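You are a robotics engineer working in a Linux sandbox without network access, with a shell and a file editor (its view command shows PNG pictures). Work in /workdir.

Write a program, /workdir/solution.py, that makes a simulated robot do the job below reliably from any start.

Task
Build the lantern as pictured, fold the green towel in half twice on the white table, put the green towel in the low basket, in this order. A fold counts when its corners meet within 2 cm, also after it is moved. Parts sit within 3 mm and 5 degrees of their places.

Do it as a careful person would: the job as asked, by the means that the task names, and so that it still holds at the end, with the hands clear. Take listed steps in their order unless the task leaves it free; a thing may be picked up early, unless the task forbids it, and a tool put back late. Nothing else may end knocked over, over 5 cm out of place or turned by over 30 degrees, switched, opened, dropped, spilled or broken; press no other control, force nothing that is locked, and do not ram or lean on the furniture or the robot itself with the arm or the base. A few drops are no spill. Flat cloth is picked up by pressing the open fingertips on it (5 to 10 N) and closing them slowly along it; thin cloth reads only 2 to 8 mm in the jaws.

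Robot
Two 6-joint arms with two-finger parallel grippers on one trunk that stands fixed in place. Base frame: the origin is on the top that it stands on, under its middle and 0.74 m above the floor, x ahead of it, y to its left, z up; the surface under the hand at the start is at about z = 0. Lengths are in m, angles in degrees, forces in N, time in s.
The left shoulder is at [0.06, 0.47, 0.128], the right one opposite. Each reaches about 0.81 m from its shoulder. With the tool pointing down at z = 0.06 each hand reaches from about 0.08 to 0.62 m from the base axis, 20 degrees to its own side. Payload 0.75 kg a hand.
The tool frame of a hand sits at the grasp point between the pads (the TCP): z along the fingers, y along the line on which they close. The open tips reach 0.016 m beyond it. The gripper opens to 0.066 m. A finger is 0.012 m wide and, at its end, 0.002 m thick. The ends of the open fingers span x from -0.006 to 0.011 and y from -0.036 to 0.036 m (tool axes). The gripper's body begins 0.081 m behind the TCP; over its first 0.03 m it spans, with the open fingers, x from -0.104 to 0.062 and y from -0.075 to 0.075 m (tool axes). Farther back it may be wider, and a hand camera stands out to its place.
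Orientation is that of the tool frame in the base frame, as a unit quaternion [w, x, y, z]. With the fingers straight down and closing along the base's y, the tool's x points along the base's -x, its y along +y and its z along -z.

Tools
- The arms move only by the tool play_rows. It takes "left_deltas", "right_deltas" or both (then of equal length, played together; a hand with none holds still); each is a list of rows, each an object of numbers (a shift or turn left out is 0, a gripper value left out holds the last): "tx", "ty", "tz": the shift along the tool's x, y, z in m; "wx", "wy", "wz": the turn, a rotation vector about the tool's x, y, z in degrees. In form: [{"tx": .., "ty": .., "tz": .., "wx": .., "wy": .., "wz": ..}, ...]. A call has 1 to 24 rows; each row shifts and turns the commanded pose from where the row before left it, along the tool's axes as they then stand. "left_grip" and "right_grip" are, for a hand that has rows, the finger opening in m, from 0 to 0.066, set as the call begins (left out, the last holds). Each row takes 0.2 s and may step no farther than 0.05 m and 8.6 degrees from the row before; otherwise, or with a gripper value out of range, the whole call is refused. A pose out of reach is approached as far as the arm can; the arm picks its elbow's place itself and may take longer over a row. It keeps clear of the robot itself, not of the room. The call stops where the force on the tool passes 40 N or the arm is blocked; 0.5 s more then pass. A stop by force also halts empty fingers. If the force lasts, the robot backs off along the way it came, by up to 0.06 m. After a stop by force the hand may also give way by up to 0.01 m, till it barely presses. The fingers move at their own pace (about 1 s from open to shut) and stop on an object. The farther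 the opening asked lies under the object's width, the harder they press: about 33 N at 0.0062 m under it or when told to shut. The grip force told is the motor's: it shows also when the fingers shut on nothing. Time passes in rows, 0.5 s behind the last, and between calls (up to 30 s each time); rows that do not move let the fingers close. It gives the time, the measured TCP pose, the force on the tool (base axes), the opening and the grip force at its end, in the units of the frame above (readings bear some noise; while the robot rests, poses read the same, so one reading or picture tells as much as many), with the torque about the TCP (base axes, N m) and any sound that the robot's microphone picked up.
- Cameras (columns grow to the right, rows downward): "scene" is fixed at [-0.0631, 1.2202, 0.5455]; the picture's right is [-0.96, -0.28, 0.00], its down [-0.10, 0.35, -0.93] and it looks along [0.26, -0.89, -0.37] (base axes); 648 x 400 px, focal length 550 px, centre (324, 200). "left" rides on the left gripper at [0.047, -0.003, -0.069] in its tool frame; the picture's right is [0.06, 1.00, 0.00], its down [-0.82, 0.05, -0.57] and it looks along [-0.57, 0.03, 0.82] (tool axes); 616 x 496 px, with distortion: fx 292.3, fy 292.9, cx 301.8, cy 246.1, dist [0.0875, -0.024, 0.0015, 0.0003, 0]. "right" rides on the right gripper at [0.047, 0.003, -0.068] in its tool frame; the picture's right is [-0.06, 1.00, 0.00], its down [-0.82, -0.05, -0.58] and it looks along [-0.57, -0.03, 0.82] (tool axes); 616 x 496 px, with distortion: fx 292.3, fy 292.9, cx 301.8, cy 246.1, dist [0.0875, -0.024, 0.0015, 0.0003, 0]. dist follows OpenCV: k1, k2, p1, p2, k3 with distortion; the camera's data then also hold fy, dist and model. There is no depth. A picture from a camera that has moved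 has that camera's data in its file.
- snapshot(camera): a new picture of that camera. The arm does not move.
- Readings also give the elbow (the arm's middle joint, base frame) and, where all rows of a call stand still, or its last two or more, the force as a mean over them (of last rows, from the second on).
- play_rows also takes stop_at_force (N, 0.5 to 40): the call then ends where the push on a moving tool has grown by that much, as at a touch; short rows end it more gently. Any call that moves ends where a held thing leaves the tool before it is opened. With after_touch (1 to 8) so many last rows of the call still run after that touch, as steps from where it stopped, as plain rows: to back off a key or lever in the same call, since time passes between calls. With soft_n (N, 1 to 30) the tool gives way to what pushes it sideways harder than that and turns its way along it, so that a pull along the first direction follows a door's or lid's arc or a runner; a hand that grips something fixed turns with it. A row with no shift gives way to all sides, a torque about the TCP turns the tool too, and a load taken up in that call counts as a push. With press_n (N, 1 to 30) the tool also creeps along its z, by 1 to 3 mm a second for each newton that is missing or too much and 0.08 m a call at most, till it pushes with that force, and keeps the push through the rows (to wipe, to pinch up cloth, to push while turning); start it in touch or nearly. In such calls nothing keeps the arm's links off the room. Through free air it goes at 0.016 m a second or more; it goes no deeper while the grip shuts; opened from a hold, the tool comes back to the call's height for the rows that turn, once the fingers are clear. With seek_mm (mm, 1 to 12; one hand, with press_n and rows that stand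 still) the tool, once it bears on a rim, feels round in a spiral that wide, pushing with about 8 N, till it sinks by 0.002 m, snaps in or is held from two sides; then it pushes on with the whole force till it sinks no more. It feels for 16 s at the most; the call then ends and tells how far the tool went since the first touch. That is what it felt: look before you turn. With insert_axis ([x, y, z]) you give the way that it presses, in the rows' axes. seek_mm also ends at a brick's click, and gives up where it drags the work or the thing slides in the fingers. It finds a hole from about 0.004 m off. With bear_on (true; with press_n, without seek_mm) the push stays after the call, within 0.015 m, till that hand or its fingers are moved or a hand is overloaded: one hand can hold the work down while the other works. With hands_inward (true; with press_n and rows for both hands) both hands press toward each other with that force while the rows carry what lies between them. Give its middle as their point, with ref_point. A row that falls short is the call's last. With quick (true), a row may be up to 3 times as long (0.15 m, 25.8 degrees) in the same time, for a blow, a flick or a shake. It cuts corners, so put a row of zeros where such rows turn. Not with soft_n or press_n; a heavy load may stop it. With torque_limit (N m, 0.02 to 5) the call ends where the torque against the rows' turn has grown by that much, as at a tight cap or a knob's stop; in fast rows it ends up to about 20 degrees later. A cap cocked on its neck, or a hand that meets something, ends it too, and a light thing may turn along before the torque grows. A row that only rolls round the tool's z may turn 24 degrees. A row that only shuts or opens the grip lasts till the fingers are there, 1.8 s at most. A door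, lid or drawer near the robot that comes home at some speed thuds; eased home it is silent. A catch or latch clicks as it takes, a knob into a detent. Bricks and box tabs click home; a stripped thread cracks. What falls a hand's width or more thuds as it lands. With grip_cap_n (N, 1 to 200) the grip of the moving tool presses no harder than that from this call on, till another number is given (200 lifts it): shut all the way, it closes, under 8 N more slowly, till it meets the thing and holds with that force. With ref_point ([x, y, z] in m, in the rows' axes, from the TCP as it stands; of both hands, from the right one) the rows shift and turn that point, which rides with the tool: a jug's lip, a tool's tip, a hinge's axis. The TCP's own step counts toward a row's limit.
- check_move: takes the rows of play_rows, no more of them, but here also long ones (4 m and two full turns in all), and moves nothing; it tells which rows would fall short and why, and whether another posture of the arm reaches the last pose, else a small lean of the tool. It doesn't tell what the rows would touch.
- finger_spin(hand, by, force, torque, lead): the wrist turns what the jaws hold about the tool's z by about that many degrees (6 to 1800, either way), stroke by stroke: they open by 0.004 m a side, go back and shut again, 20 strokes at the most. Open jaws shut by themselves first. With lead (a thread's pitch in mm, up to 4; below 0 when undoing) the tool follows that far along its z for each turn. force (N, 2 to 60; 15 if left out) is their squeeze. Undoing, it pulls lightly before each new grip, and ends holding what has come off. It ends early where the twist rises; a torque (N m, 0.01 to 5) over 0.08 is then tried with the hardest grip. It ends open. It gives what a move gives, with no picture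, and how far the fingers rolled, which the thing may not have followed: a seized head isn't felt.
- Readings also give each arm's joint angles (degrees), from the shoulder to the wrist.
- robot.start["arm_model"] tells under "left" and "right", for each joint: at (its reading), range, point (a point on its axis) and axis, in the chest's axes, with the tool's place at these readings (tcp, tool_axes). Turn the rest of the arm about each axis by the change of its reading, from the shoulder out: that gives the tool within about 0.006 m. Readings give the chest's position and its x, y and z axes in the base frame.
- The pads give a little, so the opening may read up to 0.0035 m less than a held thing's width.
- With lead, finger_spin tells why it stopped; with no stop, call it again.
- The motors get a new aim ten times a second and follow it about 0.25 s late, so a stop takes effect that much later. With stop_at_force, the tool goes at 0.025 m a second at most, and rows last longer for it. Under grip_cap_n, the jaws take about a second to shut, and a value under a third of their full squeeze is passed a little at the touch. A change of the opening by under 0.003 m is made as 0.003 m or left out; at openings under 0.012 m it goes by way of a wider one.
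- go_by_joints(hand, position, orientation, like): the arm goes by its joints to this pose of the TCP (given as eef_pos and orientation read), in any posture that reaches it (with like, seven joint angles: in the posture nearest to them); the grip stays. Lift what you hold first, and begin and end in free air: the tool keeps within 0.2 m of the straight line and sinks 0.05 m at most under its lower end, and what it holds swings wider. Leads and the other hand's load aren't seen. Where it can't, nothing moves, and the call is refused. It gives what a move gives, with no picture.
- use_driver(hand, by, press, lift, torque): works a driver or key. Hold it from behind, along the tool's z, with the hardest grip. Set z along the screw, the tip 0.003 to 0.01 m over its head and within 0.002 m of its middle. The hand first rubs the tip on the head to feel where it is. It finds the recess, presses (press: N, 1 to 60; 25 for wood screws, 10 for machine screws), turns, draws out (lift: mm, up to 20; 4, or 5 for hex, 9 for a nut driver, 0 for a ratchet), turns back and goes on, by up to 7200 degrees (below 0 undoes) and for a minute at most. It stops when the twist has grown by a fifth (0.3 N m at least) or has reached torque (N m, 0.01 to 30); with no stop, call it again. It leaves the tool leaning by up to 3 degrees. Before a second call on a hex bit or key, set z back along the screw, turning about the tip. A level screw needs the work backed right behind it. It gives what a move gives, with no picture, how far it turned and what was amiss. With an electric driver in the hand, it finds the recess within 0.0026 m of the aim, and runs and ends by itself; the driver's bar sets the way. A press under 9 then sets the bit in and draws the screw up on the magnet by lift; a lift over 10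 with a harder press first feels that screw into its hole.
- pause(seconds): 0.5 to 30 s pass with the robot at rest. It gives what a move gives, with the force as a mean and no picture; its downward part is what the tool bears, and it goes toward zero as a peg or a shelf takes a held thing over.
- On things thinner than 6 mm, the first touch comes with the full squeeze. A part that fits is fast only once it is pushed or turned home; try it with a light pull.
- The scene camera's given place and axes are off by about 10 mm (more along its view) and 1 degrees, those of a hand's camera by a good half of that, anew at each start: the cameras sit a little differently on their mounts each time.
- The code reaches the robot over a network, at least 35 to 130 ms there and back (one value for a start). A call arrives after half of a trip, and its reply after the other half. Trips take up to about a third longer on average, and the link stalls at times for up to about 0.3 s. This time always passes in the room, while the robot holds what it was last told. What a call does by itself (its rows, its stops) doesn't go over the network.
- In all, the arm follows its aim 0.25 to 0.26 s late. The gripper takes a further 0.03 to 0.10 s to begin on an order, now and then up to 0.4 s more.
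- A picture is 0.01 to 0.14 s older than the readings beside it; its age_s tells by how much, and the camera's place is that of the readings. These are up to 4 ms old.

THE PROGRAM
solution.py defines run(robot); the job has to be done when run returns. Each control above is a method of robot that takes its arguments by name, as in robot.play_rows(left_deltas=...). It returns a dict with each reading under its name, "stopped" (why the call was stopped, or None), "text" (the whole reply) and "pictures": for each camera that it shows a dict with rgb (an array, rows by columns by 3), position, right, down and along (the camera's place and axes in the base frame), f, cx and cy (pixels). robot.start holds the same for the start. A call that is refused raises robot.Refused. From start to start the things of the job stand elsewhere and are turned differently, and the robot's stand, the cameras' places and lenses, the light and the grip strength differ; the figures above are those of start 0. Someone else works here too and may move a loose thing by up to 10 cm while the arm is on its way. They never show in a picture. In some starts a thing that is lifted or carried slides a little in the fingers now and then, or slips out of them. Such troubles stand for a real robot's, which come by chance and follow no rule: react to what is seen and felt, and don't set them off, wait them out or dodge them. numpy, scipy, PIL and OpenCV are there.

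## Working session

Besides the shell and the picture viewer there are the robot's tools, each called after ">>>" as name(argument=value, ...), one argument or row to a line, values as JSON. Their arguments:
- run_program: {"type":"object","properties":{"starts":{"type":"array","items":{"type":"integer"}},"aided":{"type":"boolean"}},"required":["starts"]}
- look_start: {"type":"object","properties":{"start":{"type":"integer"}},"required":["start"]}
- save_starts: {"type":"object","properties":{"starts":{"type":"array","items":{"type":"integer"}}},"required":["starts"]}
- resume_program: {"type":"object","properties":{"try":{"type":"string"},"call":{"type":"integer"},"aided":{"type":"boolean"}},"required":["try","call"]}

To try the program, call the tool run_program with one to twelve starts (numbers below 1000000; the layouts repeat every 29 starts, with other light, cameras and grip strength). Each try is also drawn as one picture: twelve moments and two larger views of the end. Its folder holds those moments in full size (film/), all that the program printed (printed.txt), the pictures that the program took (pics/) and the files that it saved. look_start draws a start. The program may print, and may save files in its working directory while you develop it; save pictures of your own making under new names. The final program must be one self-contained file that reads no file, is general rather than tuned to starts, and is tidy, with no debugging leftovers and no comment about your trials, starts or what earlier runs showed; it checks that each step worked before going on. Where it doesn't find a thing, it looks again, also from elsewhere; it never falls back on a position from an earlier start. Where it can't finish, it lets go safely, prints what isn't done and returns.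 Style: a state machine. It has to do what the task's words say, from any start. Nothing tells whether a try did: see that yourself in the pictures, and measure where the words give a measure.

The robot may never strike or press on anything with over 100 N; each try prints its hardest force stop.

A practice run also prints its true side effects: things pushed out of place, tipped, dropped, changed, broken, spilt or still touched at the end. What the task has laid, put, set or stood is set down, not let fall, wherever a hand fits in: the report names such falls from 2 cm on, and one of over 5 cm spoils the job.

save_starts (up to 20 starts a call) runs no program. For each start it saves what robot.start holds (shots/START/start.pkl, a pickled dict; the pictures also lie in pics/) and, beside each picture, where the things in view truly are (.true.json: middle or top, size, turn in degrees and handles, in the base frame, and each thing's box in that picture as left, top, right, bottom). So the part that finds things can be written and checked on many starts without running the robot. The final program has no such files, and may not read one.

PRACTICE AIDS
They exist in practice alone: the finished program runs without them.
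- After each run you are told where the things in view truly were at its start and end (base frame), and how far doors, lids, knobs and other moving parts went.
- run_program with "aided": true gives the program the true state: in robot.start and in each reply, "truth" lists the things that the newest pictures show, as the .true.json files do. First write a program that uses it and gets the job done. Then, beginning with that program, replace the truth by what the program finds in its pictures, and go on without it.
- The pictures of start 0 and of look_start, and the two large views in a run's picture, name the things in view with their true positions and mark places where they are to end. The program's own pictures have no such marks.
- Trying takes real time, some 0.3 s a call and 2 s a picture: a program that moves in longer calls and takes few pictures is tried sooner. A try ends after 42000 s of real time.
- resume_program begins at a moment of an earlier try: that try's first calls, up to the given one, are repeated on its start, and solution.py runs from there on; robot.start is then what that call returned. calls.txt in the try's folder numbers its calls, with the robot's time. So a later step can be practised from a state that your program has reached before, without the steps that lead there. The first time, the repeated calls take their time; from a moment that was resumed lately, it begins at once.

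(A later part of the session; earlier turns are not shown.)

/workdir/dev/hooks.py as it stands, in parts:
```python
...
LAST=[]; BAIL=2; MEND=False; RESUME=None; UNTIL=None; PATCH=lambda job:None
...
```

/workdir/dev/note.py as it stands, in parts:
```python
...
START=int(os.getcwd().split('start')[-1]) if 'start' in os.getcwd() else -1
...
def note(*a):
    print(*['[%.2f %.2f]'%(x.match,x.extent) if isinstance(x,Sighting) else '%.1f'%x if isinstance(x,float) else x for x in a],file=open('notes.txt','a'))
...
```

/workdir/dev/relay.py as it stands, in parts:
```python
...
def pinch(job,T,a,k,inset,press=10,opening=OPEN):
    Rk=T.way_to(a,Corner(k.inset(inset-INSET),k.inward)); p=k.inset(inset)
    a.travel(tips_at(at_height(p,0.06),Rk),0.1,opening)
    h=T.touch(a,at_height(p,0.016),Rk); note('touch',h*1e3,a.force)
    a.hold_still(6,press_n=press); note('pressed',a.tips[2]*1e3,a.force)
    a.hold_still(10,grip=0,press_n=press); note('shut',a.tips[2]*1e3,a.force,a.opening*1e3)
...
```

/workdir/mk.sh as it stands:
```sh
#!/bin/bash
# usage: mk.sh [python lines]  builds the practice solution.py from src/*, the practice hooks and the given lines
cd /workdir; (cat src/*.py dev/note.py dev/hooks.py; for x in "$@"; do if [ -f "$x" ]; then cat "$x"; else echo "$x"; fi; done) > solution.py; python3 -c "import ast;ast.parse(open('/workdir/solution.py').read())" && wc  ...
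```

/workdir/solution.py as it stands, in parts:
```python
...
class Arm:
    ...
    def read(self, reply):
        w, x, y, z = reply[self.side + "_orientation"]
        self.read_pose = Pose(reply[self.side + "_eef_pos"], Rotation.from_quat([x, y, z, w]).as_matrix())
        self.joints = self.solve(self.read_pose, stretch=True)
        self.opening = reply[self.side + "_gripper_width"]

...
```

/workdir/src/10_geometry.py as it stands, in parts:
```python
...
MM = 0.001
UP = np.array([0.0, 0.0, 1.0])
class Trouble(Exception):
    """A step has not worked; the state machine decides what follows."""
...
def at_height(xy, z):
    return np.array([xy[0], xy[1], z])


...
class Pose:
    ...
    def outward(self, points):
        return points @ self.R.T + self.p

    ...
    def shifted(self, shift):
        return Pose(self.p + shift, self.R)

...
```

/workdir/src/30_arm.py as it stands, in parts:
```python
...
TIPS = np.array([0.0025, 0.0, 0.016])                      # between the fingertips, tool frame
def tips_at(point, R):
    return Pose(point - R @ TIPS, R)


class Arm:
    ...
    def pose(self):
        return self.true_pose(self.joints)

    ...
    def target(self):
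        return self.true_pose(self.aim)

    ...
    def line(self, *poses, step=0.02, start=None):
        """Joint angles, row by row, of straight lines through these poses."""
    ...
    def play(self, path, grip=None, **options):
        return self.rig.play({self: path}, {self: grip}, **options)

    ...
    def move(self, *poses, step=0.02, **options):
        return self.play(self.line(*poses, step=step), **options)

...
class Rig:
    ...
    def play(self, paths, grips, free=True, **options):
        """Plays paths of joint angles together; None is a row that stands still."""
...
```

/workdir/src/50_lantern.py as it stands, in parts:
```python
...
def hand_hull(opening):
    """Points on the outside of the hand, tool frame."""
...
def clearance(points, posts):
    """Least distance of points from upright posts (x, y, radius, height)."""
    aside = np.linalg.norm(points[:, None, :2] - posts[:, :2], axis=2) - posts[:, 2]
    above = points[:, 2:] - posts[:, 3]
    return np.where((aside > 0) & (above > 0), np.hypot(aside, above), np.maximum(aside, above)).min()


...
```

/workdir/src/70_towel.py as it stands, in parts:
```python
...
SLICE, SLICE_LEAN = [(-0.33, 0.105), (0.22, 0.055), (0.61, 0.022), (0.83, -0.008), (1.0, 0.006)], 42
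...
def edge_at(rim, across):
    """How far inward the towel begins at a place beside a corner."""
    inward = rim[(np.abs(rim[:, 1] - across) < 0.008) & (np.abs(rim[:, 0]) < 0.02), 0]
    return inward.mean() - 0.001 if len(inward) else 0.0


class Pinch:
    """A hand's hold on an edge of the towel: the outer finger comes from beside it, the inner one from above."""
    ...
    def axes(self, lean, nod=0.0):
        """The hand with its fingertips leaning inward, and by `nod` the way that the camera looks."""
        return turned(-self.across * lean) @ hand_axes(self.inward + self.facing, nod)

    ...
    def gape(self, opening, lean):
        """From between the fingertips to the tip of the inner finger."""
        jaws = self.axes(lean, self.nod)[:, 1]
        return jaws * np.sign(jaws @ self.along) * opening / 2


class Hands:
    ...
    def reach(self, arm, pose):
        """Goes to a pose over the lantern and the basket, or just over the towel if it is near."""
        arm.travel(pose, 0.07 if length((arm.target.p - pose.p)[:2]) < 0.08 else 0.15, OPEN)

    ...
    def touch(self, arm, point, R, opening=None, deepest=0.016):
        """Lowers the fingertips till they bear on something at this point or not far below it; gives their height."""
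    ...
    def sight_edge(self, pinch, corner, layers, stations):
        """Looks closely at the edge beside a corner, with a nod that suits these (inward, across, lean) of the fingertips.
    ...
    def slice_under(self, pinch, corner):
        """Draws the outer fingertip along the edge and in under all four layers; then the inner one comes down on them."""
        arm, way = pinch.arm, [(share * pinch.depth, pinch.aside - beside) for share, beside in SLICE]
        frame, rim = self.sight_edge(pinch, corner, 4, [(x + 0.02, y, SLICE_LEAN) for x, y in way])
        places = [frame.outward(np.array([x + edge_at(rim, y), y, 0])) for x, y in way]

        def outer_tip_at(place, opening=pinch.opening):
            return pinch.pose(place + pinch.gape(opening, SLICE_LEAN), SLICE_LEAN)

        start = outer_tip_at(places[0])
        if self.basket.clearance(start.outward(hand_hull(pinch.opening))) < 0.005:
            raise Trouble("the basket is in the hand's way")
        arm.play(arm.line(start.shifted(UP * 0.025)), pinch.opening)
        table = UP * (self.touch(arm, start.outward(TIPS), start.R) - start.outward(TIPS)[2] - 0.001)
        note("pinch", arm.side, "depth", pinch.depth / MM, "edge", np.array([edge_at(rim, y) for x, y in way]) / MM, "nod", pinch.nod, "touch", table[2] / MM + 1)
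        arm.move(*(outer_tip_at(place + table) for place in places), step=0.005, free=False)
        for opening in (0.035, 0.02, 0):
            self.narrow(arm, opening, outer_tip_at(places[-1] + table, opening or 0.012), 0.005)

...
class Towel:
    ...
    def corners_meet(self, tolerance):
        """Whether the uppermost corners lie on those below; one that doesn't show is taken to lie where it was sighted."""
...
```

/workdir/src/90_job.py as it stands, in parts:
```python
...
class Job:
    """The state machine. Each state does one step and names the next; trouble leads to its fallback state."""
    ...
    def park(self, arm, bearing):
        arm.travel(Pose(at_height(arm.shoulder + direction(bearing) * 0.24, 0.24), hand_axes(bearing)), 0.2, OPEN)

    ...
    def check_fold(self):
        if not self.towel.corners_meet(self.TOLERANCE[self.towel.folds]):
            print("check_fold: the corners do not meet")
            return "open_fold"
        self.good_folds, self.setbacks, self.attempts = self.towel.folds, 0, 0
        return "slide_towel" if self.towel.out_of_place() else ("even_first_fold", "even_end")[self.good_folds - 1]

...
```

View /workdir/out/m1.png

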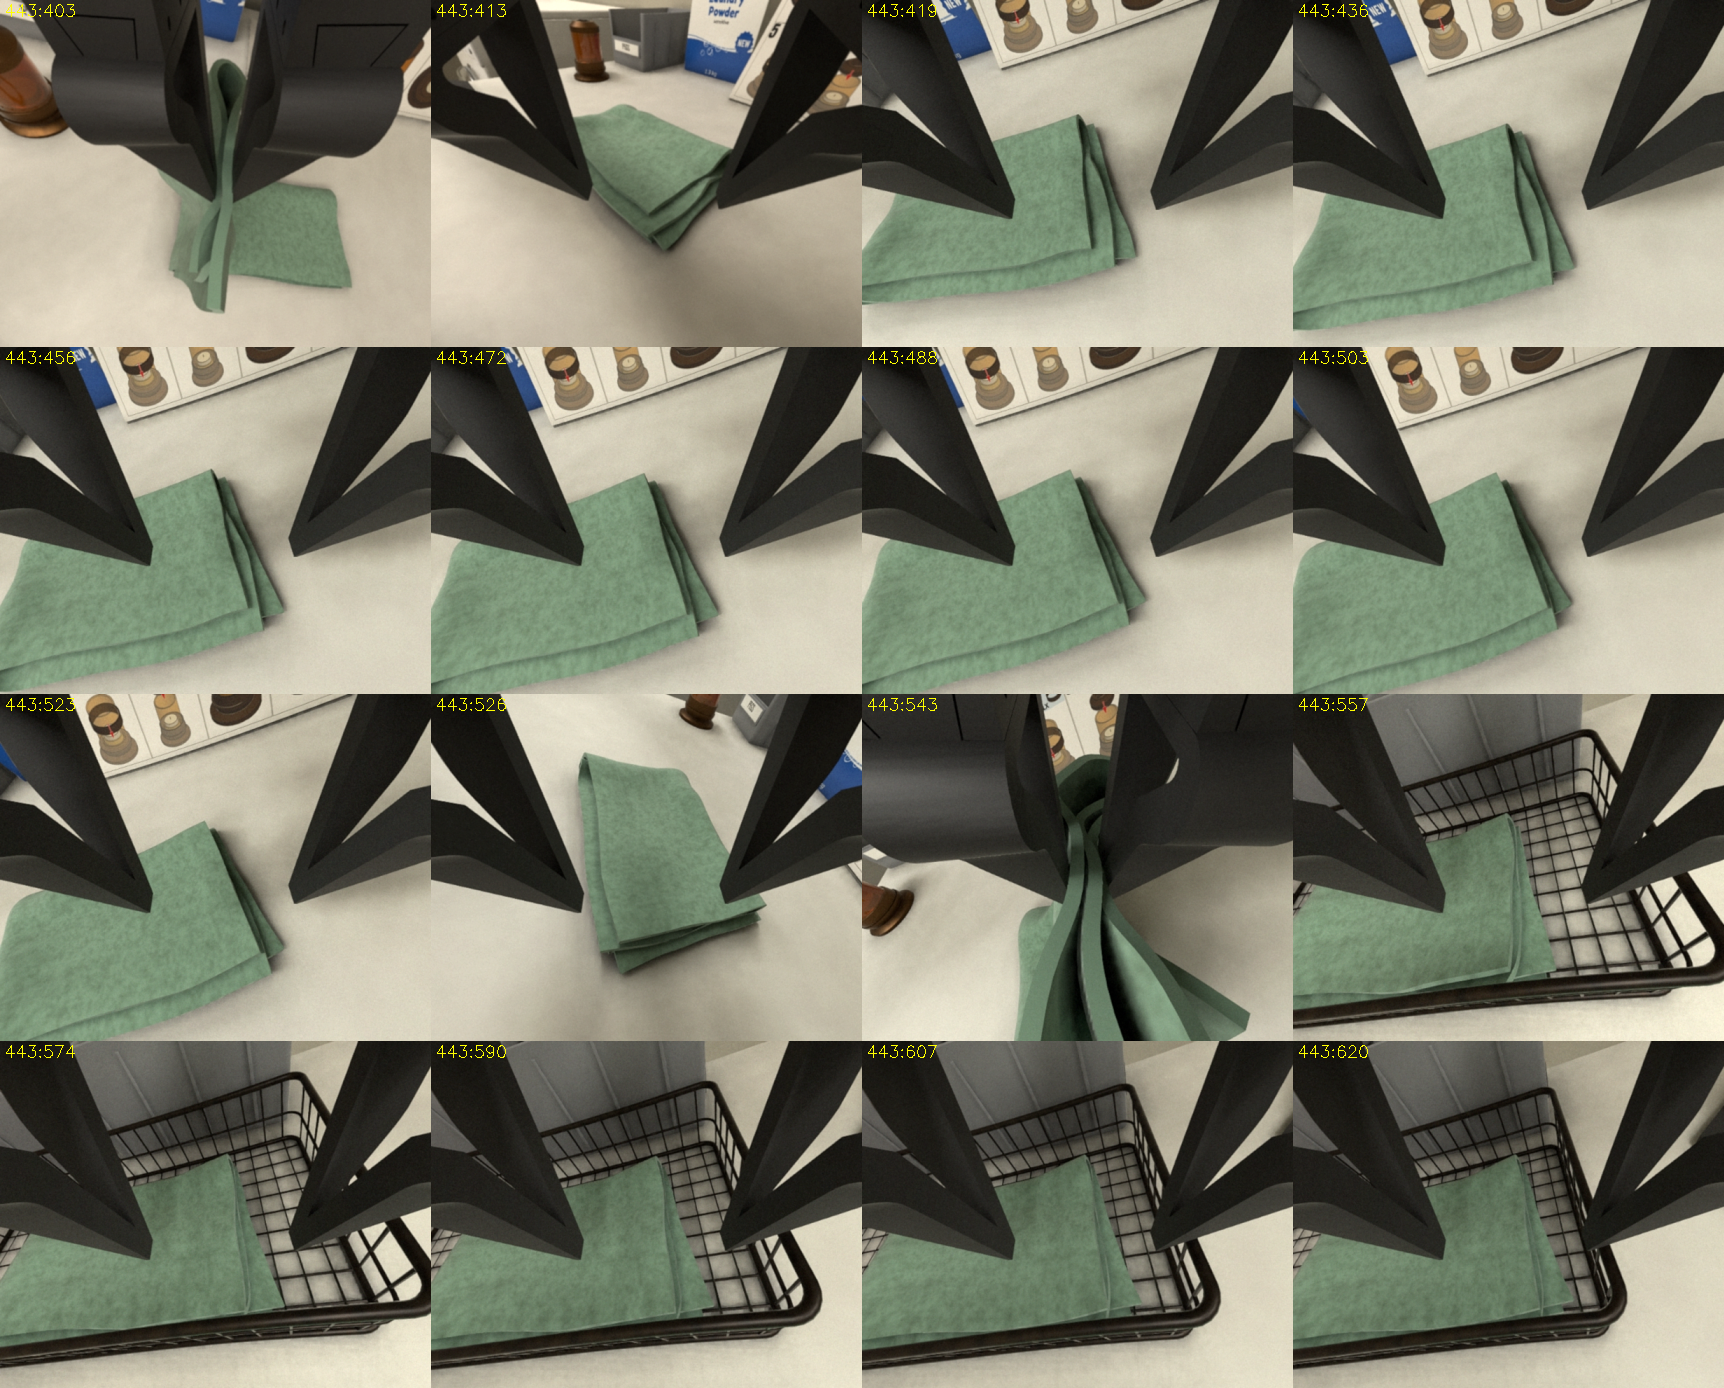

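View /workdir/out/m.png

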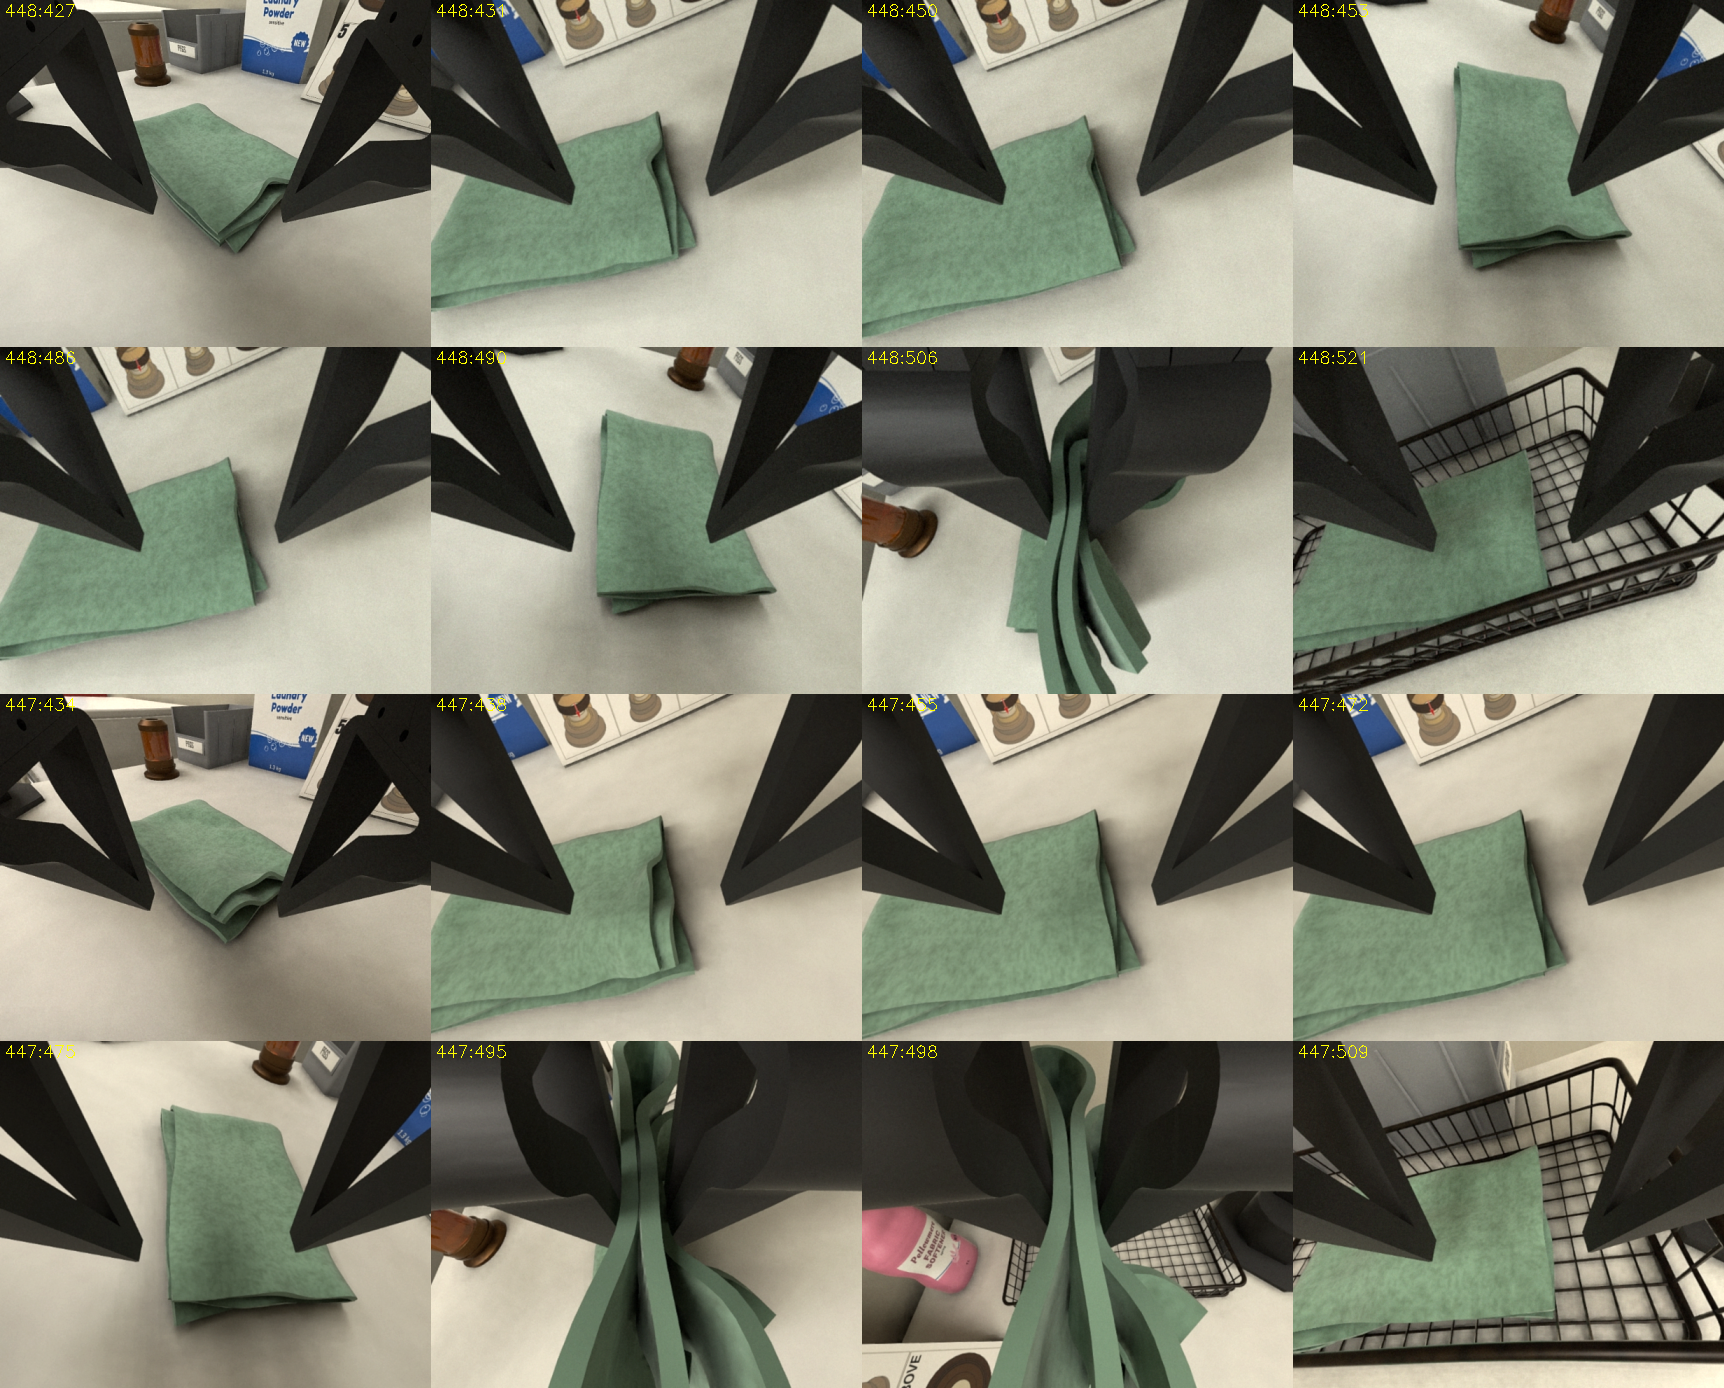

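```bash
cd /workdir && cat dev/p_miss.py; cat dev/p_hold.py; cat dev/p_sl3.py | head -50; tail -12 runs/227_start404/solution.py; cat > dev/t_pk2.py <<'E'
import glob,re,sys,numpy as np
def tr(l): return np.array([[int(x) for x in c.split(',')] for c in l.split('|')[0].split()[1:5]])
num=lambda l:[float(x) for x in re.findall(r'-?\d+\.?\d*',l)]
rows=[]
for f in sorted(glob.glob('/workdir/runs/*/notes.txt')):
    name=f.split('/')[-2]
    if int(name[:3])<int(sys.argv[1]): continue
    L=open(f).read().split('\n'); st=''; P=None
    for i,l in enumerate(L):
        if l.startswith('=='): st=l.split()[1]
        if l.startswith('TRUTH'): P=tr(l)
        if l.startswith('corner'): C=num(l)
        if l.startswith('pinch') and st=='pick_up_towel' and P is not None:
            T=[];c=[]; p=num(l)
            for m in L[i:]:
                if m.startswith('==') and 'lay_in' not in m: break
                if m.startswith('TRUTH'): T.append(tr(m))
                if m.startswith('shut'): c.append(m.split()[-1])
                if m.startswith('TROUBLE'): c.append(m[8:30])
            if not T: continue
            y=C[1]+p[0]+p[5]
            rows.append((y-P[0,1],'%s %-4s d%2d pen0 %2d pen1 %2d pen3 %2d x%3d nod %d touch %.1f | z %s moved %s %s| end s%s'%(name[:3],name[9:],p[0],y-P[0,1],y-P[1,1],y-P[3,1],C[0]+32-P[0,0],p[6],p[7],T[0][:,2],(T[0]-P)[0,:2],(T[0]-P)[1,:2],(T[-1]-T[-1][0])[1:,0] if len(T)>2 else ''),*c))
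for r in sorted(rows,key=lambda r:r[0]): print(*r[1:])
E
python3 dev/t_pk2.py 150
```

```text
PUSHED=0.012*(START%2)
_pu=Towel.pick_up; _touch=Hands.touch; FIRST=[1]
def pu(self):
    if not FIRST: return _pu(self)
    FIRST.pop(); h=HOLDING[4]; HOLDING[4]=0.004
    Hands.touch=lambda s,*a,**k:_touch(s,*a,**k)+0.0035
    try: _pu(self)
    finally: HOLDING[4]=h; Hands.touch=_touch
Towel.pick_up=pu
_slice=Hands.slice_under
def once(self,pinch,corner):
    Hands.slice_under=_slice
Hands.slice_under=once
def PATCH(job):
    for a in (job.rig.left,job.rig.right):
        a.read(job.rig.robot.start); a.restart()
    a=job.rig.right; reach=length((a.read_pose.p-a.shoulder)[:2])
    job.towel.open_corner.tip=np.array([a.tips[0]-0.04,a.tips[1]-0.04,0.01]); job.towel.spread.middle=job.towel.open_corner.tip+[0.075,0.11,-0.01]
# the second fold with a sliced hold
F2={290:316,295:301,299:412,311:342,323:313,326:428,327:318,329:356,331:344,332:330,340:302,352:306,334:311,335:312,337:303,338:312,339:394,341:313,342:316,343:322,344:319,345:384,346:331}
F2={s:('%d_start%d'%(175 if i<12 else 176,s),n) for i,(s,n) in enumerate(F2.items())}
if START>0: resume_from(F2)
WAYS={'far':[(s,0.05+b*0.85) for s,b in SLICE],'near':[(-0.33,-0.012),(0.22,0.02),(0.61,0.045),(0.83,0.068),(1.0,0.056)]}
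def slice2(H,pinch,corner,way,lean):
    arm,way=pinch.arm,[(share*pinch.depth,y) for share,y in way]
    frame,rim=H.sight_edge(pinch,corner,2,[(x+0.02,y,lean) for x,y in way])
    places=[frame.outward(np.array([x+edge_at(rim,max(y,0.012)),y,0])) for x,y in way]; pinch.aside=way[-1][1]
    def outer(place,opening=pinch.opening): return pinch.pose(place+pinch.gape(opening,lean),lean)
    start=outer(places[0]); note('slice room',H.room(arm,start,pinch.opening)/MM,'nod',pinch.nod)
    if H.room(arm,start,pinch.opening)<0.003: raise Trouble('no room')
    arm.play(arm.line(start.shifted(UP*0.025)),pinch.opening)
    table=UP*(H.touch(arm,start.outward(TIPS),start.R)-start.outward(TIPS)[2]-0.001)
    note("pinch",arm.side,"edge",np.array([edge_at(rim,y) for x,y in way])/MM,"touch",table[2]/MM+1,arm.force)
    arm.move(*(outer(place+table) for place in places),step=0.005,free=False)
    note('sliced',(arm.tips-outer(places[-1]+table).outward(TIPS))/MM,arm.force,arm.joints); arm.look(); tr(H,'')
    for opening in (0.035,0.02,0):
        H.narrow(arm,opening,outer(places[-1]+table,opening or 0.007),0.005)
    note('closed',arm.force,arm.joints); arm.look()
def fold_twice(self):
    near_right,_,_,near_left=self.spread.corners; tr(self,'')
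    pinch=Pinch(self.left,self.spread.turn-90,90,0.05,DEPTH)
    self.hands.park(self.right); note('variant',VAR[START])
    slice2(self.hands,pinch,near_left,WAYS[VAR[START]],40)
    goal=Corner(near_right.tip-pinch.along*np.clip(LANDING-near_right.tip[1],0,0.17),near_right.inward)
    self.fold([pinch],[goal],self.spread.width,SECOND_AIM,28); pinch.arm.look()
Towel.fold_twice=fold_twice
UNTIL='look_at_towel'; DEPTH=0.04; BAIL=1
VAR={334:'far',290:'far',346:'far',343:'near',352:'near',345:'near'}
Lantern.blocked=[]
BAIL=13
MEND=True
PUSHED=0.012*(START%2)
_pu=Towel.pick_up; _touch=Hands.touch; FIRST=[1]
def pu(self):
    if not FIRST: return _pu(self)
    FIRST.pop(); h=HOLDING[4]; HOLDING[4]=0.004
    Hands.touch=lambda s,*a,**k:_touch(s,*a,**k)+0.0035
    try: _pu(self)
    finally: HOLDING[4]=h; Hands.touch=_touch
Towel.pick_up=pu
155 298  d36 pen0  9 pen1 20 pen3 31 x 38 nod 0 touch 2.0 | z [ 3  9 20 45] moved [ 2 -1] [7 0]| end s 12.1 the lowest layer has s
155 297  d36 pen0 13 pen1 23 pen3 15 x 24 nod -3 touch 1.2 | z [12 31 48 46] moved [10 -1] [3 7]| end s[-3 -6 12] 9.6
176 339  d38 pen0 14 pen1 28 pen3 21 x 43 nod -3 touch 0.1 | z [13 29 45 48] moved [-1  3] [-3  9]| end s[-8 -7  3] 9.0
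155 286  d36 pen0 15 pen1 29 pen3 32 x 31 nod -3 touch 1.9 | z [14 29 45 51] moved [ 3 -1] [2 6]| end s[-6 -3  5] 10.6
155 298  d44 pen0 15 pen1 23 pen3 42 x 66 nod 0 touch 1.9 | z [ 3  6  7 37] moved [ 7 -1] [13  6]| end s 9.7 the lowest layer has s
155 298  d36 pen0 15 pen1 25 pen3 30 x 40 nod 0 touch 2.2 | z [ 3  8 31 46] moved [0 4] [0 3]| end s stopped in row 9 (righ
155 293  d36 pen0 17 pen1 35 pen3 23 x 22 nod -6 touch 3.9 | z [ 9 20 39 45] moved [-7  0] [-3  0]| end s[-10 -14   4] 10.9
176 343  d38 pen0 17 pen1 30 pen3 15 x 32 nod 0 touch 1.5 | z [ 5 11 28 31] moved [-27  14] [-27  13]| end s[-8 -6 13] 14.4
155 283  d36 pen0 18 pen1 29 pen3 39 x 38 nod 0 touch 2.6 | z [15 26 37 51] moved [5 4] [5 7]| end s[ -9  -5 -10] 10.2
227 405  d38 pen0 19 pen1 31 pen3 22 x 26 nod -9 touch 4.7 | z [ 3 18 23 28] moved [-4  6] [-1  9]| end s 7.9 the lowest layer is no
232 329  d38 pen0 19 pen1 31 pen3 22 x 35 nod -3 touch 2.3 | z [19 38 49 52] moved [3 1] [1 9]| end s[-6 -3 16] 10.4
230 423  d38 pen0 19 pen1 29 pen3 25 x 27 nod -6 touch 1.6 | z [11 26 40 46] moved [2 2] [2 6]| end s[-7 -6  0] 9.6
209 374  d40 pen0 19 pen1 30 pen3 45 x 36 nod 0 touch 2.1 | z [10 24 36 44] moved [ 0 -2] [-3  2]| end s[-6 -7 -1] 10.1
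230 345  d38 pen0 20 pen1 32 pen3 31 x 35 nod 0 touch 3.6 | z [13 39 49 53] moved [17 -4] [5 9]| end s[-6 -4  2] 9.0
209 389  d45 pen0 20 pen1 31 pen3 32 x 43 nod 0 touch 1.3 | z [ 3 11 15 34] moved [-15   6] [-15   6]| end s[-6 -5  7] 12.1
155 296  d36 pen0 20 pen1 32 pen3 25 x 35 nod -3 touch 3.0 | z [15 32 44 50] moved [7 0] [4 7]| end s[-8 -7 -1] 10.8
209 390  d38 pen0 21 pen1 31 pen3 26 x 31 nod -6 touch 2.2 | z [12 30 41 52] moved [ 4 -2] [0 6]| end s[-9 -6 -1] 10.6
227 413  d38 pen0 22 pen1 31 pen3 29 x 31 nod -6 touch 5.0 | z [ 3 12 26 31] moved [-5 10] [-2  9]| end s 8.1 the lowest layer is no
176 338  d40 pen0 22 pen1 31 pen3 27 x 38 nod -3 touch 2.0 | z [12 27 44 42] moved [2 4] [-2  6]| end s[-7 -6 11] 9.0
209 384  d38 pen0 22 pen1 32 pen3 24 x 26 nod -3 touch 1.6 | z [10 20 30 32] moved [1 2] [-1  5]| end s[-4 -5  9] 10.4
209 381  d39 pen0 22 pen1 30 pen3 31 x 33 nod -6 touch 2.9 | z [ 8 18 32 38] moved [5 2] [3 2]| end s[-7 -8 -1] 9.2
175 352  d38 pen0 22 pen1 33 pen3 12 x 30 nod -3 touch 2.8 | z [ 6 31 50 38] moved [22  0] [6 7]| end s[-8 -4 15] 10.6
176 334  d40 pen0 22 pen1 32 pen3 27 x 30 nod -3 touch 1.8 | z [11 23 34 52] moved [-1  5] [-3  7]| end s[-8 -8  6] 10.5
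155 290  d36 pen0 23 pen1 36 pen3 19 x 25 nod 0 touch 1.9 | z [11 31 37 38] moved [-4  4] [-4 12]| end s[-6  3 14] 9.9
175 332  d38 pen0 23 pen1 36 pen3 29 x 26 nod -6 touch 1.9 | z [10 23 33 46] moved [-2  5] [-4  7]| end s[-10  -9  -2] 9.1
175 340  d38 pen0 23 pen1 32 pen3 31 x 32 nod -3 touch 2.1 | z [ 8 20 30 39] moved [2 4] [0 5]| end s[-11 -11   0] 10.7
227 404  d38 pen0 24 pen1 34 pen3 30 x 27 nod -3 touch 5.8 | z [ 3 16 29 35] moved [-2  6] [1 8]| end s 8.2 the lowest layer is no
209 372  d40 pen0 24 pen1 35 pen3 26 x 30 nod -3 touch 3.1 | z [11 26 35 37] moved [3 1] [2 6]| end s[-6 -4  9] 10.6
230 329  d38 pen0 24 pen1 34 pen3 26 x 33 nod 0 touch 2.1 | z [12 30 41 48] moved [-1  3] [-8 12]| end s[-9 -8  5] 10.4
209 387  d38 pen0 24 pen1 35 pen3 26 x 38 nod 0 touch 1.9 | z [14 30 44 49] moved [1 3] [-5  7]| end s[ -8 -13   2] 9.9
227 410  d39 pen0 24 pen1 33 pen3 32 x 29 nod -3 touch 5.6 | z [ 3  9 23 31] moved [-12   7] [-13   9]| end s 7.9 the lowest layer is no
176 344  d38 pen0 24 pen1 35 pen3 23 x 32 nod -3 touch 1.6 | z [13 28 37 38] moved [2 2] [0 5]| end s[-9 -2  9] 9.4
155 291  d36 pen0 24 pen1 38 pen3 29 x 33 nod 0 touch 2.5 | z [13 28 36 43] moved [0 5] [ 0 10]| end s[-8 -1  1] 11.2
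176 346  d38 pen0 25 pen1 36 pen3 33 x 32 nod -3 touch 2.1 | z [17 31 43 52] moved [4 1] [0 4]| end s[-6 -1  4] 9.2
155 292  d36 pen0 25 pen1 35 pen3 24 x 33 nod 0 touch 2.4 | z [10 25 38 38] moved [2 0] [1 2]| end s[-8 -4 12] 10.5
155 295  d36 pen0 25 pen1 39 pen3 23 x 18 nod -6 touch 3.5 | z [12 31 42 41] moved [-5  3] [-7 13]| end s[-14 -11   6] 10.5
230 1034 d38 pen0 25 pen1 38 pen3 27 x 32 nod -9 touch 3.4 | z [ 9 20 31 31] moved [-14  10] [-10  12]| end s[ -8 -18  -8] 8.6
150 255  d36 pen0 26 pen1 38 pen3 27 x 31 nod -6 touch 3.9 | z [15 33 42 45] moved [2 5] [-4 11]| end s[-5 -4 13] 10.3
175 326  d38 pen0 26 pen1 39 pen3 33 x 30 nod -6 touch 0.7 | z [13 23 32 49] moved [-6 11] [-6 12]| end s[-1  4 12] 9.3
227 407  d38 pen0 26 pen1 35 pen3 29 x 35 nod 0 touch 5.4 | z [ 3 10 22 30] moved [-20  10] [-16   9]| end s 8.6 the lowest layer is no
227 406  d38 pen0 26 pen1 34 pen3 33 x 23 nod -3 touch 6.1 | z [ 3  9 19 25] moved [-19  14] [-18  13]| end s 7.4 the lowest layer is no
175 331  d38 pen0 26 pen1 40 pen3 31 x 41 nod 0 touch 1.4 | z [12 35 41 47] moved [-1  3] [-6 15]| end s[-10  -8   0] 9.5
155 294  d36 pen0 27 pen1 40 pen3 30 x 25 nod -3 touch 2.9 | z [13 31 40 48] moved [-5  7] [-8 15]| end s[-5 -6  3] 10.3
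175 323  d38 pen0 27 pen1 35 pen3 26 x 26 nod -3 touch 2.3 | z [ 9 20 30 49] moved [-1  2] [-4  3]| end s[ 4 -1  8] 10.7
227 411  d44 pen0 27 pen1 34 pen3 34 x 29 nod 0 touch 6.2 | z [ 3 10 24 30] moved [-18  14] [-17  12]| end s 7.8 the lowest layer is no
230 1025 d38 pen0 27 pen1 39 pen3 28 x 35 nod -3 touch 3.2 | z [ 8 37 45 49] moved [ 9 -1] [-5 15]| end s[-1  3 12] 10.0
176 337  d38 pen0 27 pen1 37 pen3 25 x 22 nod -6 touch 1.7 | z [11 24 30 31] moved [-5  5] [-3  7]| end s[-6 -2  9] 9.9
231 1025 d38 pen0 28 pen1 39 pen3 26 x 37 nod -3 touch 3.2 | z [10 35 48 53] moved [-3  3] [-10  18]| end s[-9 -1 13] 10.1
175 329  d38 pen0 28 pen1 38 pen3 27 x 32 nod -3 touch 2.5 | z [ 9 32 44 53] moved [-13  10] [-16  19]| end s[ 1  2 13] 10.1
175 290  d38 pen0 29 pen1 40 pen3 31 x 29 nod -3 touch 1.5 | z [18 34 44 49] moved [5 5] [2 9]| end s[-12 -14  -5] 9.3
176 342  d38 pen0 29 pen1 40 pen3 32 x 30 nod -3 touch 2.6 | z [13 28 35 45] moved [0 5] [-1  7]| end s[-6  1  6] 10.1
209 373  d38 pen0 29 pen1 40 pen3 31 x 36 nod 0 touch 2.0 | z [12 33 49 50] moved [11  2] [-1  8]| end s[ -7 -11  -1] 10.3
197 366  d38 pen0 29 pen1 40 pen3 34 x 30 nod -3 touch 2.4 | z [15 35 42 49] moved [-9  7] [-12  15]| end s[-7  4 10] 9.9
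209 388  d38 pen0 29 pen1 39 pen3 28 x 20 nod -9 touch 0.9 | z [ 3 14 18 23] moved [-11  18] [-10  18]| end s 8.5 the lowest layer is no
227 405  d45 pen0 29 pen1 40 pen3 32 x 18 nod -12 touch 1.6 | z [ 3  9 16 21] moved [-17  25] [-17  24]| end s[ -5 -12  -1] 8.6
197 362  d38 pen0 30 pen1 41 pen3 29 x 27 nod -3 touch 1.3 | z [ 7 34 40 48] moved [8 2] [-1  9]| end s[-8  3  9] 8.8
227 404  d45 pen0 30 pen1 39 pen3 34 x 24 nod -6 touch 2.6 | z [14 27 43 47] moved [-2  9] [-4 11]| end s[ -7 -10   7] 10.4
176 335  d38 pen0 30 pen1 43 pen3 35 x 28 nod -3 touch 2.6 | z [11 30 37 44] moved [2 4] [-4 11]| end s[-8 -1  6] 10.5
227 410  d45 pen0 31 pen1 39 pen3 37 x 30 nod -6 touch 2.2 | z [ 5 11 24 29] moved [-16  13] [-16  13]| end s[10 -7  7] 9.8
155 299  d36 pen0 31 pen1 43 pen3 31 x 40 nod 0 touch 4.7 | z [15 32 39 47] moved [5 5] [ 0 10]| end s[-15  -1   3] 9.4
175 327  d38 pen0 31 pen1 44 pen3 34 x 32 nod 0 touch 2.6 | z [11 34 41 48] moved [0 4] [-8 13]| end s[-10  -1   3] 9.6
230 425  d38 pen0 32 pen1 42 pen3 31 x 35 nod -6 touch 3.1 | z [13 21 30 37] moved [-15  11] [-15  11]| end s[-3  0 10] 9.0
227 406  d45 pen0 32 pen1 44 pen3 37 x 24 nod -9 touch 3.0 | z [ 3  7 18 22] moved [-23  30] [-24  28]| end s[  0 -16 -14] 8.6
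176 345  d42 pen0 32 pen1 49 pen3 32 x 41 nod 0 touch 1.9 | z [ 9 36 40 52] moved [6 3] [-5 15]| end s[-14   4   8] 9.0
197 371  d38 pen0 32 pen1 43 pen3 33 x 24 nod -6 touch 3.8 | z [15 31 35 41] moved [-4 11] [-7 13]| end s[-8  1  7] 8.9
209 391  d38 pen0 32 pen1 45 pen3 35 x 25 nod -3 touch 0.9 | z [16 34 36 44] moved [-10  11] [-12  18]| end s[-8 -2  0] 9.6
227 407  d45 pen0 35 pen1 43 pen3 37 x 29 nod -6 touch 2.1 | z [ 9 17 29 38] moved [-16  16] [-20  15]| end s[ 3 -5  5] 10.1
175 295  d38 pen0 35 pen1 46 pen3 35 x 29 nod -3 touch 2.8 | z [ 9 32 36 47] moved [-1  7] [-8 15]| end s[-4 12 18] 9.5
227 413  d45 pen0 36 pen1 43 pen3 39 x 21 nod -9 touch 2.1 | z [ 3  9 21 25] moved [-20  27] [-20  28]| end s 8.4 the fingers have not c
176 341  d38 pen0 36 pen1 48 pen3 33 x 35 nod -6 touch 2.1 | z [15 36 46 56] moved [9 7] [ 6 12]| end s[-7  2  8] 9.5
175 299  d38 pen0 36 pen1 47 pen3 19 x 40 nod -6 touch 3.6 | z [10 23 31 31] moved [-15   7] [-11   8]| end s[-12   2  22] 9.1
175 311  d38 pen0 37 pen1 51 pen3 35 x 34 nod -3 touch 1.4 | z [10 24 30 40] moved [-2  7] [-4  9]| end s[-8 -4 -1] 10.7
209 388  d45 pen0 37 pen1 47 pen3 37 x  9 nod -15 touch 1.4 | z [10 30 37 50] moved [-9 11] [-10  21]| end s[-13  -3   4] 9.2
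227 413  d45 pen0 37 pen1 43 pen3 39 x 16 nod -18 touch 2.9 | z [ 3  8 22 26] moved [-20  31] [-19  31]| end s[-166 -185 -176] 8.7
227 411  d49 pen0 39 pen1 45 pen3 36 x 12 nod -9 touch 3.5 | z [ 3  9 20 24] moved [-22  31] [-22  30]| end s 7.8 the fingers have not c
201 371  d45 pen0 43 pen1 52 pen3 40 x 21 nod -9 touch 3.8 | z [13 30 36 39] moved [-9 16] [-14  22]| end s[-5 -2  7] 9.2
227 411  d49 pen0 45 pen1 51 pen3 41 x  6 nod -21 touch 4.1 | z [ 7 12 25 27] moved [-15  32] [-15  34]| end s[17  6  8] 8.6
177 336  d45 pen0 49 pen1  3 pen3 34 x 17 nod -3 touch 1.5 | z [16  9 17 16] moved [-19  20] [-16  14]| end s[64 48 40] 14.1
155 298  d48 pen0 49 pen1 70 pen3 86 x 32 nod -6 touch 11.7 | z [ 3  6  3 11] moved [-81  97] [-90  87]| end s 0.0 the fingers have not c
155 298  d48 pen0 51 pen1 71 pen3 87 x 31 nod -9 touch 11.9 | z [ 3  6  3 11] moved [-83 103] [-94  90]| end s 0.0 the fingers have not c
```

```bash
cd /workdir && cat > dev/p_saw.py <<'E'
PATHS={'A':list(SLICE),'B':[(-0.3,0.105),(0.02,0.085),(0.4,0.005),(0.62,0.05),(0.92,-0.008),(1.0,0.006)]}
TRIALS=[('A',38,1),('B',38,1),('A',45,1),('B',45,1),('A',38,2.5),('B',38,2.5)]
TRIALS=[TRIALS[i] for i in np.random.RandomState(abs(START)).permutation(6)]
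REFOLD=[1]; BEGUN=[]
def trial(job,name,d,press):
    T=job.towel; self=T.hands; pinch=Pinch(T.right,T.spread.turn+90,-90,-0.032,d*MM); corner=T.open_corner
    arm, way = pinch.arm, [(share * pinch.depth, pinch.aside - beside) for share, beside in PATHS[name]]
    self.park(T.left)
    frame, rim = self.sight_edge(pinch, corner, 4, [(x + 0.02, y, SLICE_LEAN) for x, y in way])
    places = [frame.outward(np.array([x + edge_at(rim, y), y, 0])) for x, y in way]
    def outer_tip_at(place, opening=pinch.opening):
        return pinch.pose(place + pinch.gape(opening, SLICE_LEAN), SLICE_LEAN)
    start = outer_tip_at(places[0])
    if self.basket.clearance(start.outward(hand_hull(pinch.opening))) < 0.005:
        raise Trouble("the basket is in the hand's way")
    arm.play(arm.line(start.shifted(UP * 0.025)), pinch.opening)
    table = UP * (self.touch(arm, start.outward(TIPS), start.R) - start.outward(TIPS)[2] - press*MM); f0=arm.force[2]
    before=LAST[0].copy()
    arm.move(*(outer_tip_at(place + table) for place in places), step=0.005, free=False)
    lag=(arm.tips-outer_tip_at(places[-1]+table).outward(TIPS))/MM; f1=arm.force[2]
    tr(job,''); after=LAST[0]
    note('TRIAL',name,d,press,'nod',pinch.nod,'turn',T.spread.turn,'pen',(places[-1]-before)@pinch.along/MM,'got',(places[-1]-after)@pinch.along/MM,'drag',(after-before)@pinch.across/MM,'z',after[:,2]/MM,'lag',lag,'F',f0,f1)
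    arm.move(arm.target.shifted(-pinch.along*0.04+UP*0.003),arm.target.shifted(-pinch.along*0.05+UP*0.04),step=0.01,free=False)
    self.reach(arm,tips_at(at_height(arm.tips,0.08),pinch.axes(15)))
_pick=Job.pick_up_towel; _end=Job.even_end
def pick(self):
    BEGUN.append(1)
    if TRIALS:
        self.attempts=0; self.setbacks=0
        trial(self,*TRIALS.pop()); return 'look_at_towel'
    if REFOLD:
        REFOLD.pop(); self.good_folds=1; self.towel.corners_meet(1.0); return 'open_fold'
    return _pick(self)
def end(self):
    return 'pick_up_towel' if BEGUN and REFOLD else _end(self)
Job.pick_up_towel=pick; Job.even_end=end
SLICE=PATHS['B']
E
./mk.sh BAIL=9 MEND=True dev/p_saw.py; sed -n '/def line/,/def read/p' src/30_arm.py | head -120; grep -n "def " src/30_arm.py
```

```text
2469 solution.py
    def line(self, *poses, step=0.02, start=None):
        """Joint angles, row by row, of straight lines through these poses."""
        start, path = start or self.target, []
        for pose in poses:
            count = int(max(length(pose.p - start.p) / step, length(turn_of(start.R.T @ pose.R)) / 7.5)) + 1
            path += [self.needs(start.toward(pose, (i + 1) / count)) for i in range(count)]
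            start = pose
        return path

    def rows_to(self, joints):
        """Rows to these joint angles; the command leads each joint by its friction."""
        reach = length((self.chain(joints).p - self.shoulder)[:2])
        friction = FRICTION + np.eye(6)[1] * SHOULDER_FRICTION * reach
        self.lead = np.clip(self.lead + 8 * (joints - self.aim), -friction, friction)
        self.aim = joints
        start, goal = self.command, self.chain(joints + self.lead - np.eye(6)[1] * SHOULDER_SAG * (reach - 0.24))
        whole = start.inverse() * goal
        count = int(max(length(whole.p) / 0.049, length(turn_of(whole.R)) / 8.5)) + 1
        rows = []
        for i in range(count):
            pose = start.toward(goal, (i + 1) / count)
            step = self.command.inverse() * pose
            shift, turn = step.p.round(4), turn_of(step.R).round(2)       # as finely as the robot takes them
            rows.append(dict(zip(STILL, map(float, np.r_[shift, turn]))))
            self.command = self.command * Pose(shift, turned(turn))
        return rows

    def restart(self):
        """After a stop the robot's command starts afresh from where the hand is."""
        self.command, self.aim, self.lead, self.trust = self.read_pose, self.joints, np.zeros(6), 1.0

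    def follow_press(self):
        """A call with a set push moves the command along the fingers, to somewhat beyond the touch."""
        along = self.read_pose.R[:, 2]
        self.command = self.command.shifted(along * ((self.read_pose.p - self.chain(self.aim).p) @ along + 0.01))
        self.aim, self.trust = self.joints, 1.0

    def learn(self):
        """A hand that has come to rest off its aim in free air tells where the command really is."""
        aim = self.chain(self.aim)
        self.command = aim.toward(self.read_pose, self.trust) * aim.inverse() * self.command
        self.trust = max(0.5, self.trust * 0.7)

    def play(self, path, grip=None, **options):
        return self.rig.play({self: path}, {self: grip}, **options)

    def go(self, pose, grip=None):
        return self.play(self.swing(pose), grip)

    def move(self, *poses, step=0.02, **options):
        return self.play(self.line(*poses, step=step), **options)

    def hold_still(self, rows, grip=None, **options):
        return self.play([None] * rows, grip, free=False, **options)

    def above(self, pose, height):
        """The pose with the fingertips raised to this height, drawn in or out where the reach ends."""
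        lifted = pose.shifted(UP * max(0.0, height - pose.outward(TIPS)[2]))
        for inward in sorted(np.arange(-0.06, 0.2, 0.01), key=abs) if lifted.p[2] > pose.p[2] else []:
            drawn_in = lifted.shifted(-direction(self.bearing(pose.p)) * inward)
            if self.reaches(drawn_in) and self.needs(drawn_in)[2] > 32:
                return drawn_in
        return pose

    def rise(self, height):
        """Rows that bring the fingertips up to this height."""
        start = self.target
        top = self.above(start, height)
        return self.line(top, step=0.03) if top.p[2] > start.p[2] + 0.005 else []

    def travel(self, pose, height, grip=None):
        """Goes to a pose with the fingertips at least this high on the way."""
        above = self.above(pose, height)
        path = self.rise(height)
        path += self.swing(above, start=path[-1] if path else None)
        if above.p[2] > pose.p[2]:
            path += self.line(pose, step=0.025, start=above)
        return self.play(path, grip)

    def ease_down(self, pose, drop):
        """Rows that come straight down onto a pose; each joint ends from the same side every time."""
        top, start = pose.shifted(UP * drop), self.target
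        path = self.line(start.shifted(UP * max(0.0, top.p[2] - start.p[2])), top, step=0.008)
        side = np.where(self.needs(pose) - path[-1] < -0.02, -1, 1)
        return path + [path[-1] - side * [0.3, 0, 0, 0.5, 0, 0], path[-1], path[-1]] + self.line(pose, step=0.002, start=top)

    def look(self):
        return View(self.rig.robot.snapshot(camera=self.side)["pictures"][self.side], self)

    def get_to_know_camera(self, views):
        self.mount = find_mount(views, self.mount)
        self.tint = np.median([view.white / view.white[1] for view in views], axis=0)

    def viewpoint(self, place, spot, twist=0.0):
        """The hand at `place` with `spot` in the part of the picture that the fingers leave free."""
        sight = spot - place - UP * 0.06
        lean = np.degrees(np.arctan2(length(sight[:2]) + 0.04, -sight[2])) - 24
        return Pose(place, turned(unit(sight) * twist) @ hand_axes(heading(sight), lean))


class Rig:
    """Both arms and the calls that move them."""

    def __init__(self, robot):
        self.robot = robot
        self.left, self.right = Arm(self, "left"), Arm(self, "right")

    def play(self, paths, grips, free=True, **options):
        """Plays paths of joint angles together; None is a row that stands still."""
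        todo = {arm: list(path) for arm, path in paths.items()}
        while any(todo.values()):
            rows = {arm: [] for arm in todo}
            while any(todo.values()) and max(map(len, rows.values())) < 21:
                for arm, path in todo.items():
                    joints = path.pop(0) if path else None
                    rows[arm] += [STILL] if joints is None else arm.rows_to(joints)
                for some in rows.values():
                    some += [STILL] * (max(map(len, rows.values())) - len(some))
            call = {arm.side + "_deltas": some for arm, some in rows.items()}
            call.update({arm.side + "_grip": float(np.clip(grip, 0, OPEN)) for arm, grip in grips.items() if grip is not None})
14:def tips_at(point, R):
21:    def __init__(self, rig, side):
33:    def read(self, reply):
40:    def chain(self, joints):
46:    def solve(self, pose, stretch=False):
61:    def true_pose(self, joints, errors=None):
65:    def joints_for(self, pose, margin=0.0):
75:    def reaches(self, *poses):
79:    def pose(self):
83:    def tips(self):
87:    def target(self):
90:    def bearing(self, point):
93:    def needs(self, pose):
99:    def meets_robot(self, *poses):
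106:    def swing(self, pose, start=None):
121:    def line(self, *poses, step=0.02, start=None):
130:    def rows_to(self, joints):
148:    def restart(self):
152:    def follow_press(self):
158:    def learn(self):
164:    def play(self, path, grip=None, **options):
167:    def go(self, pose, grip=None):
170:    def move(self, *poses, step=0.02, **options):
173:    def hold_still(self, rows, grip=None, **options):
176:    def above(self, pose, height):
185:    def rise(self, height):
191:    def travel(self, pose, height, grip=None):
200:    def ease_down(self, pose, drop):
207:    def look(self):
210:    def get_to_know_camera(self, views):
214:    def viewpoint(self, place, spot, twist=0.0):
224:    def __init__(self, robot):
228:    def play(self, paths, grips, free=True, **options):
```

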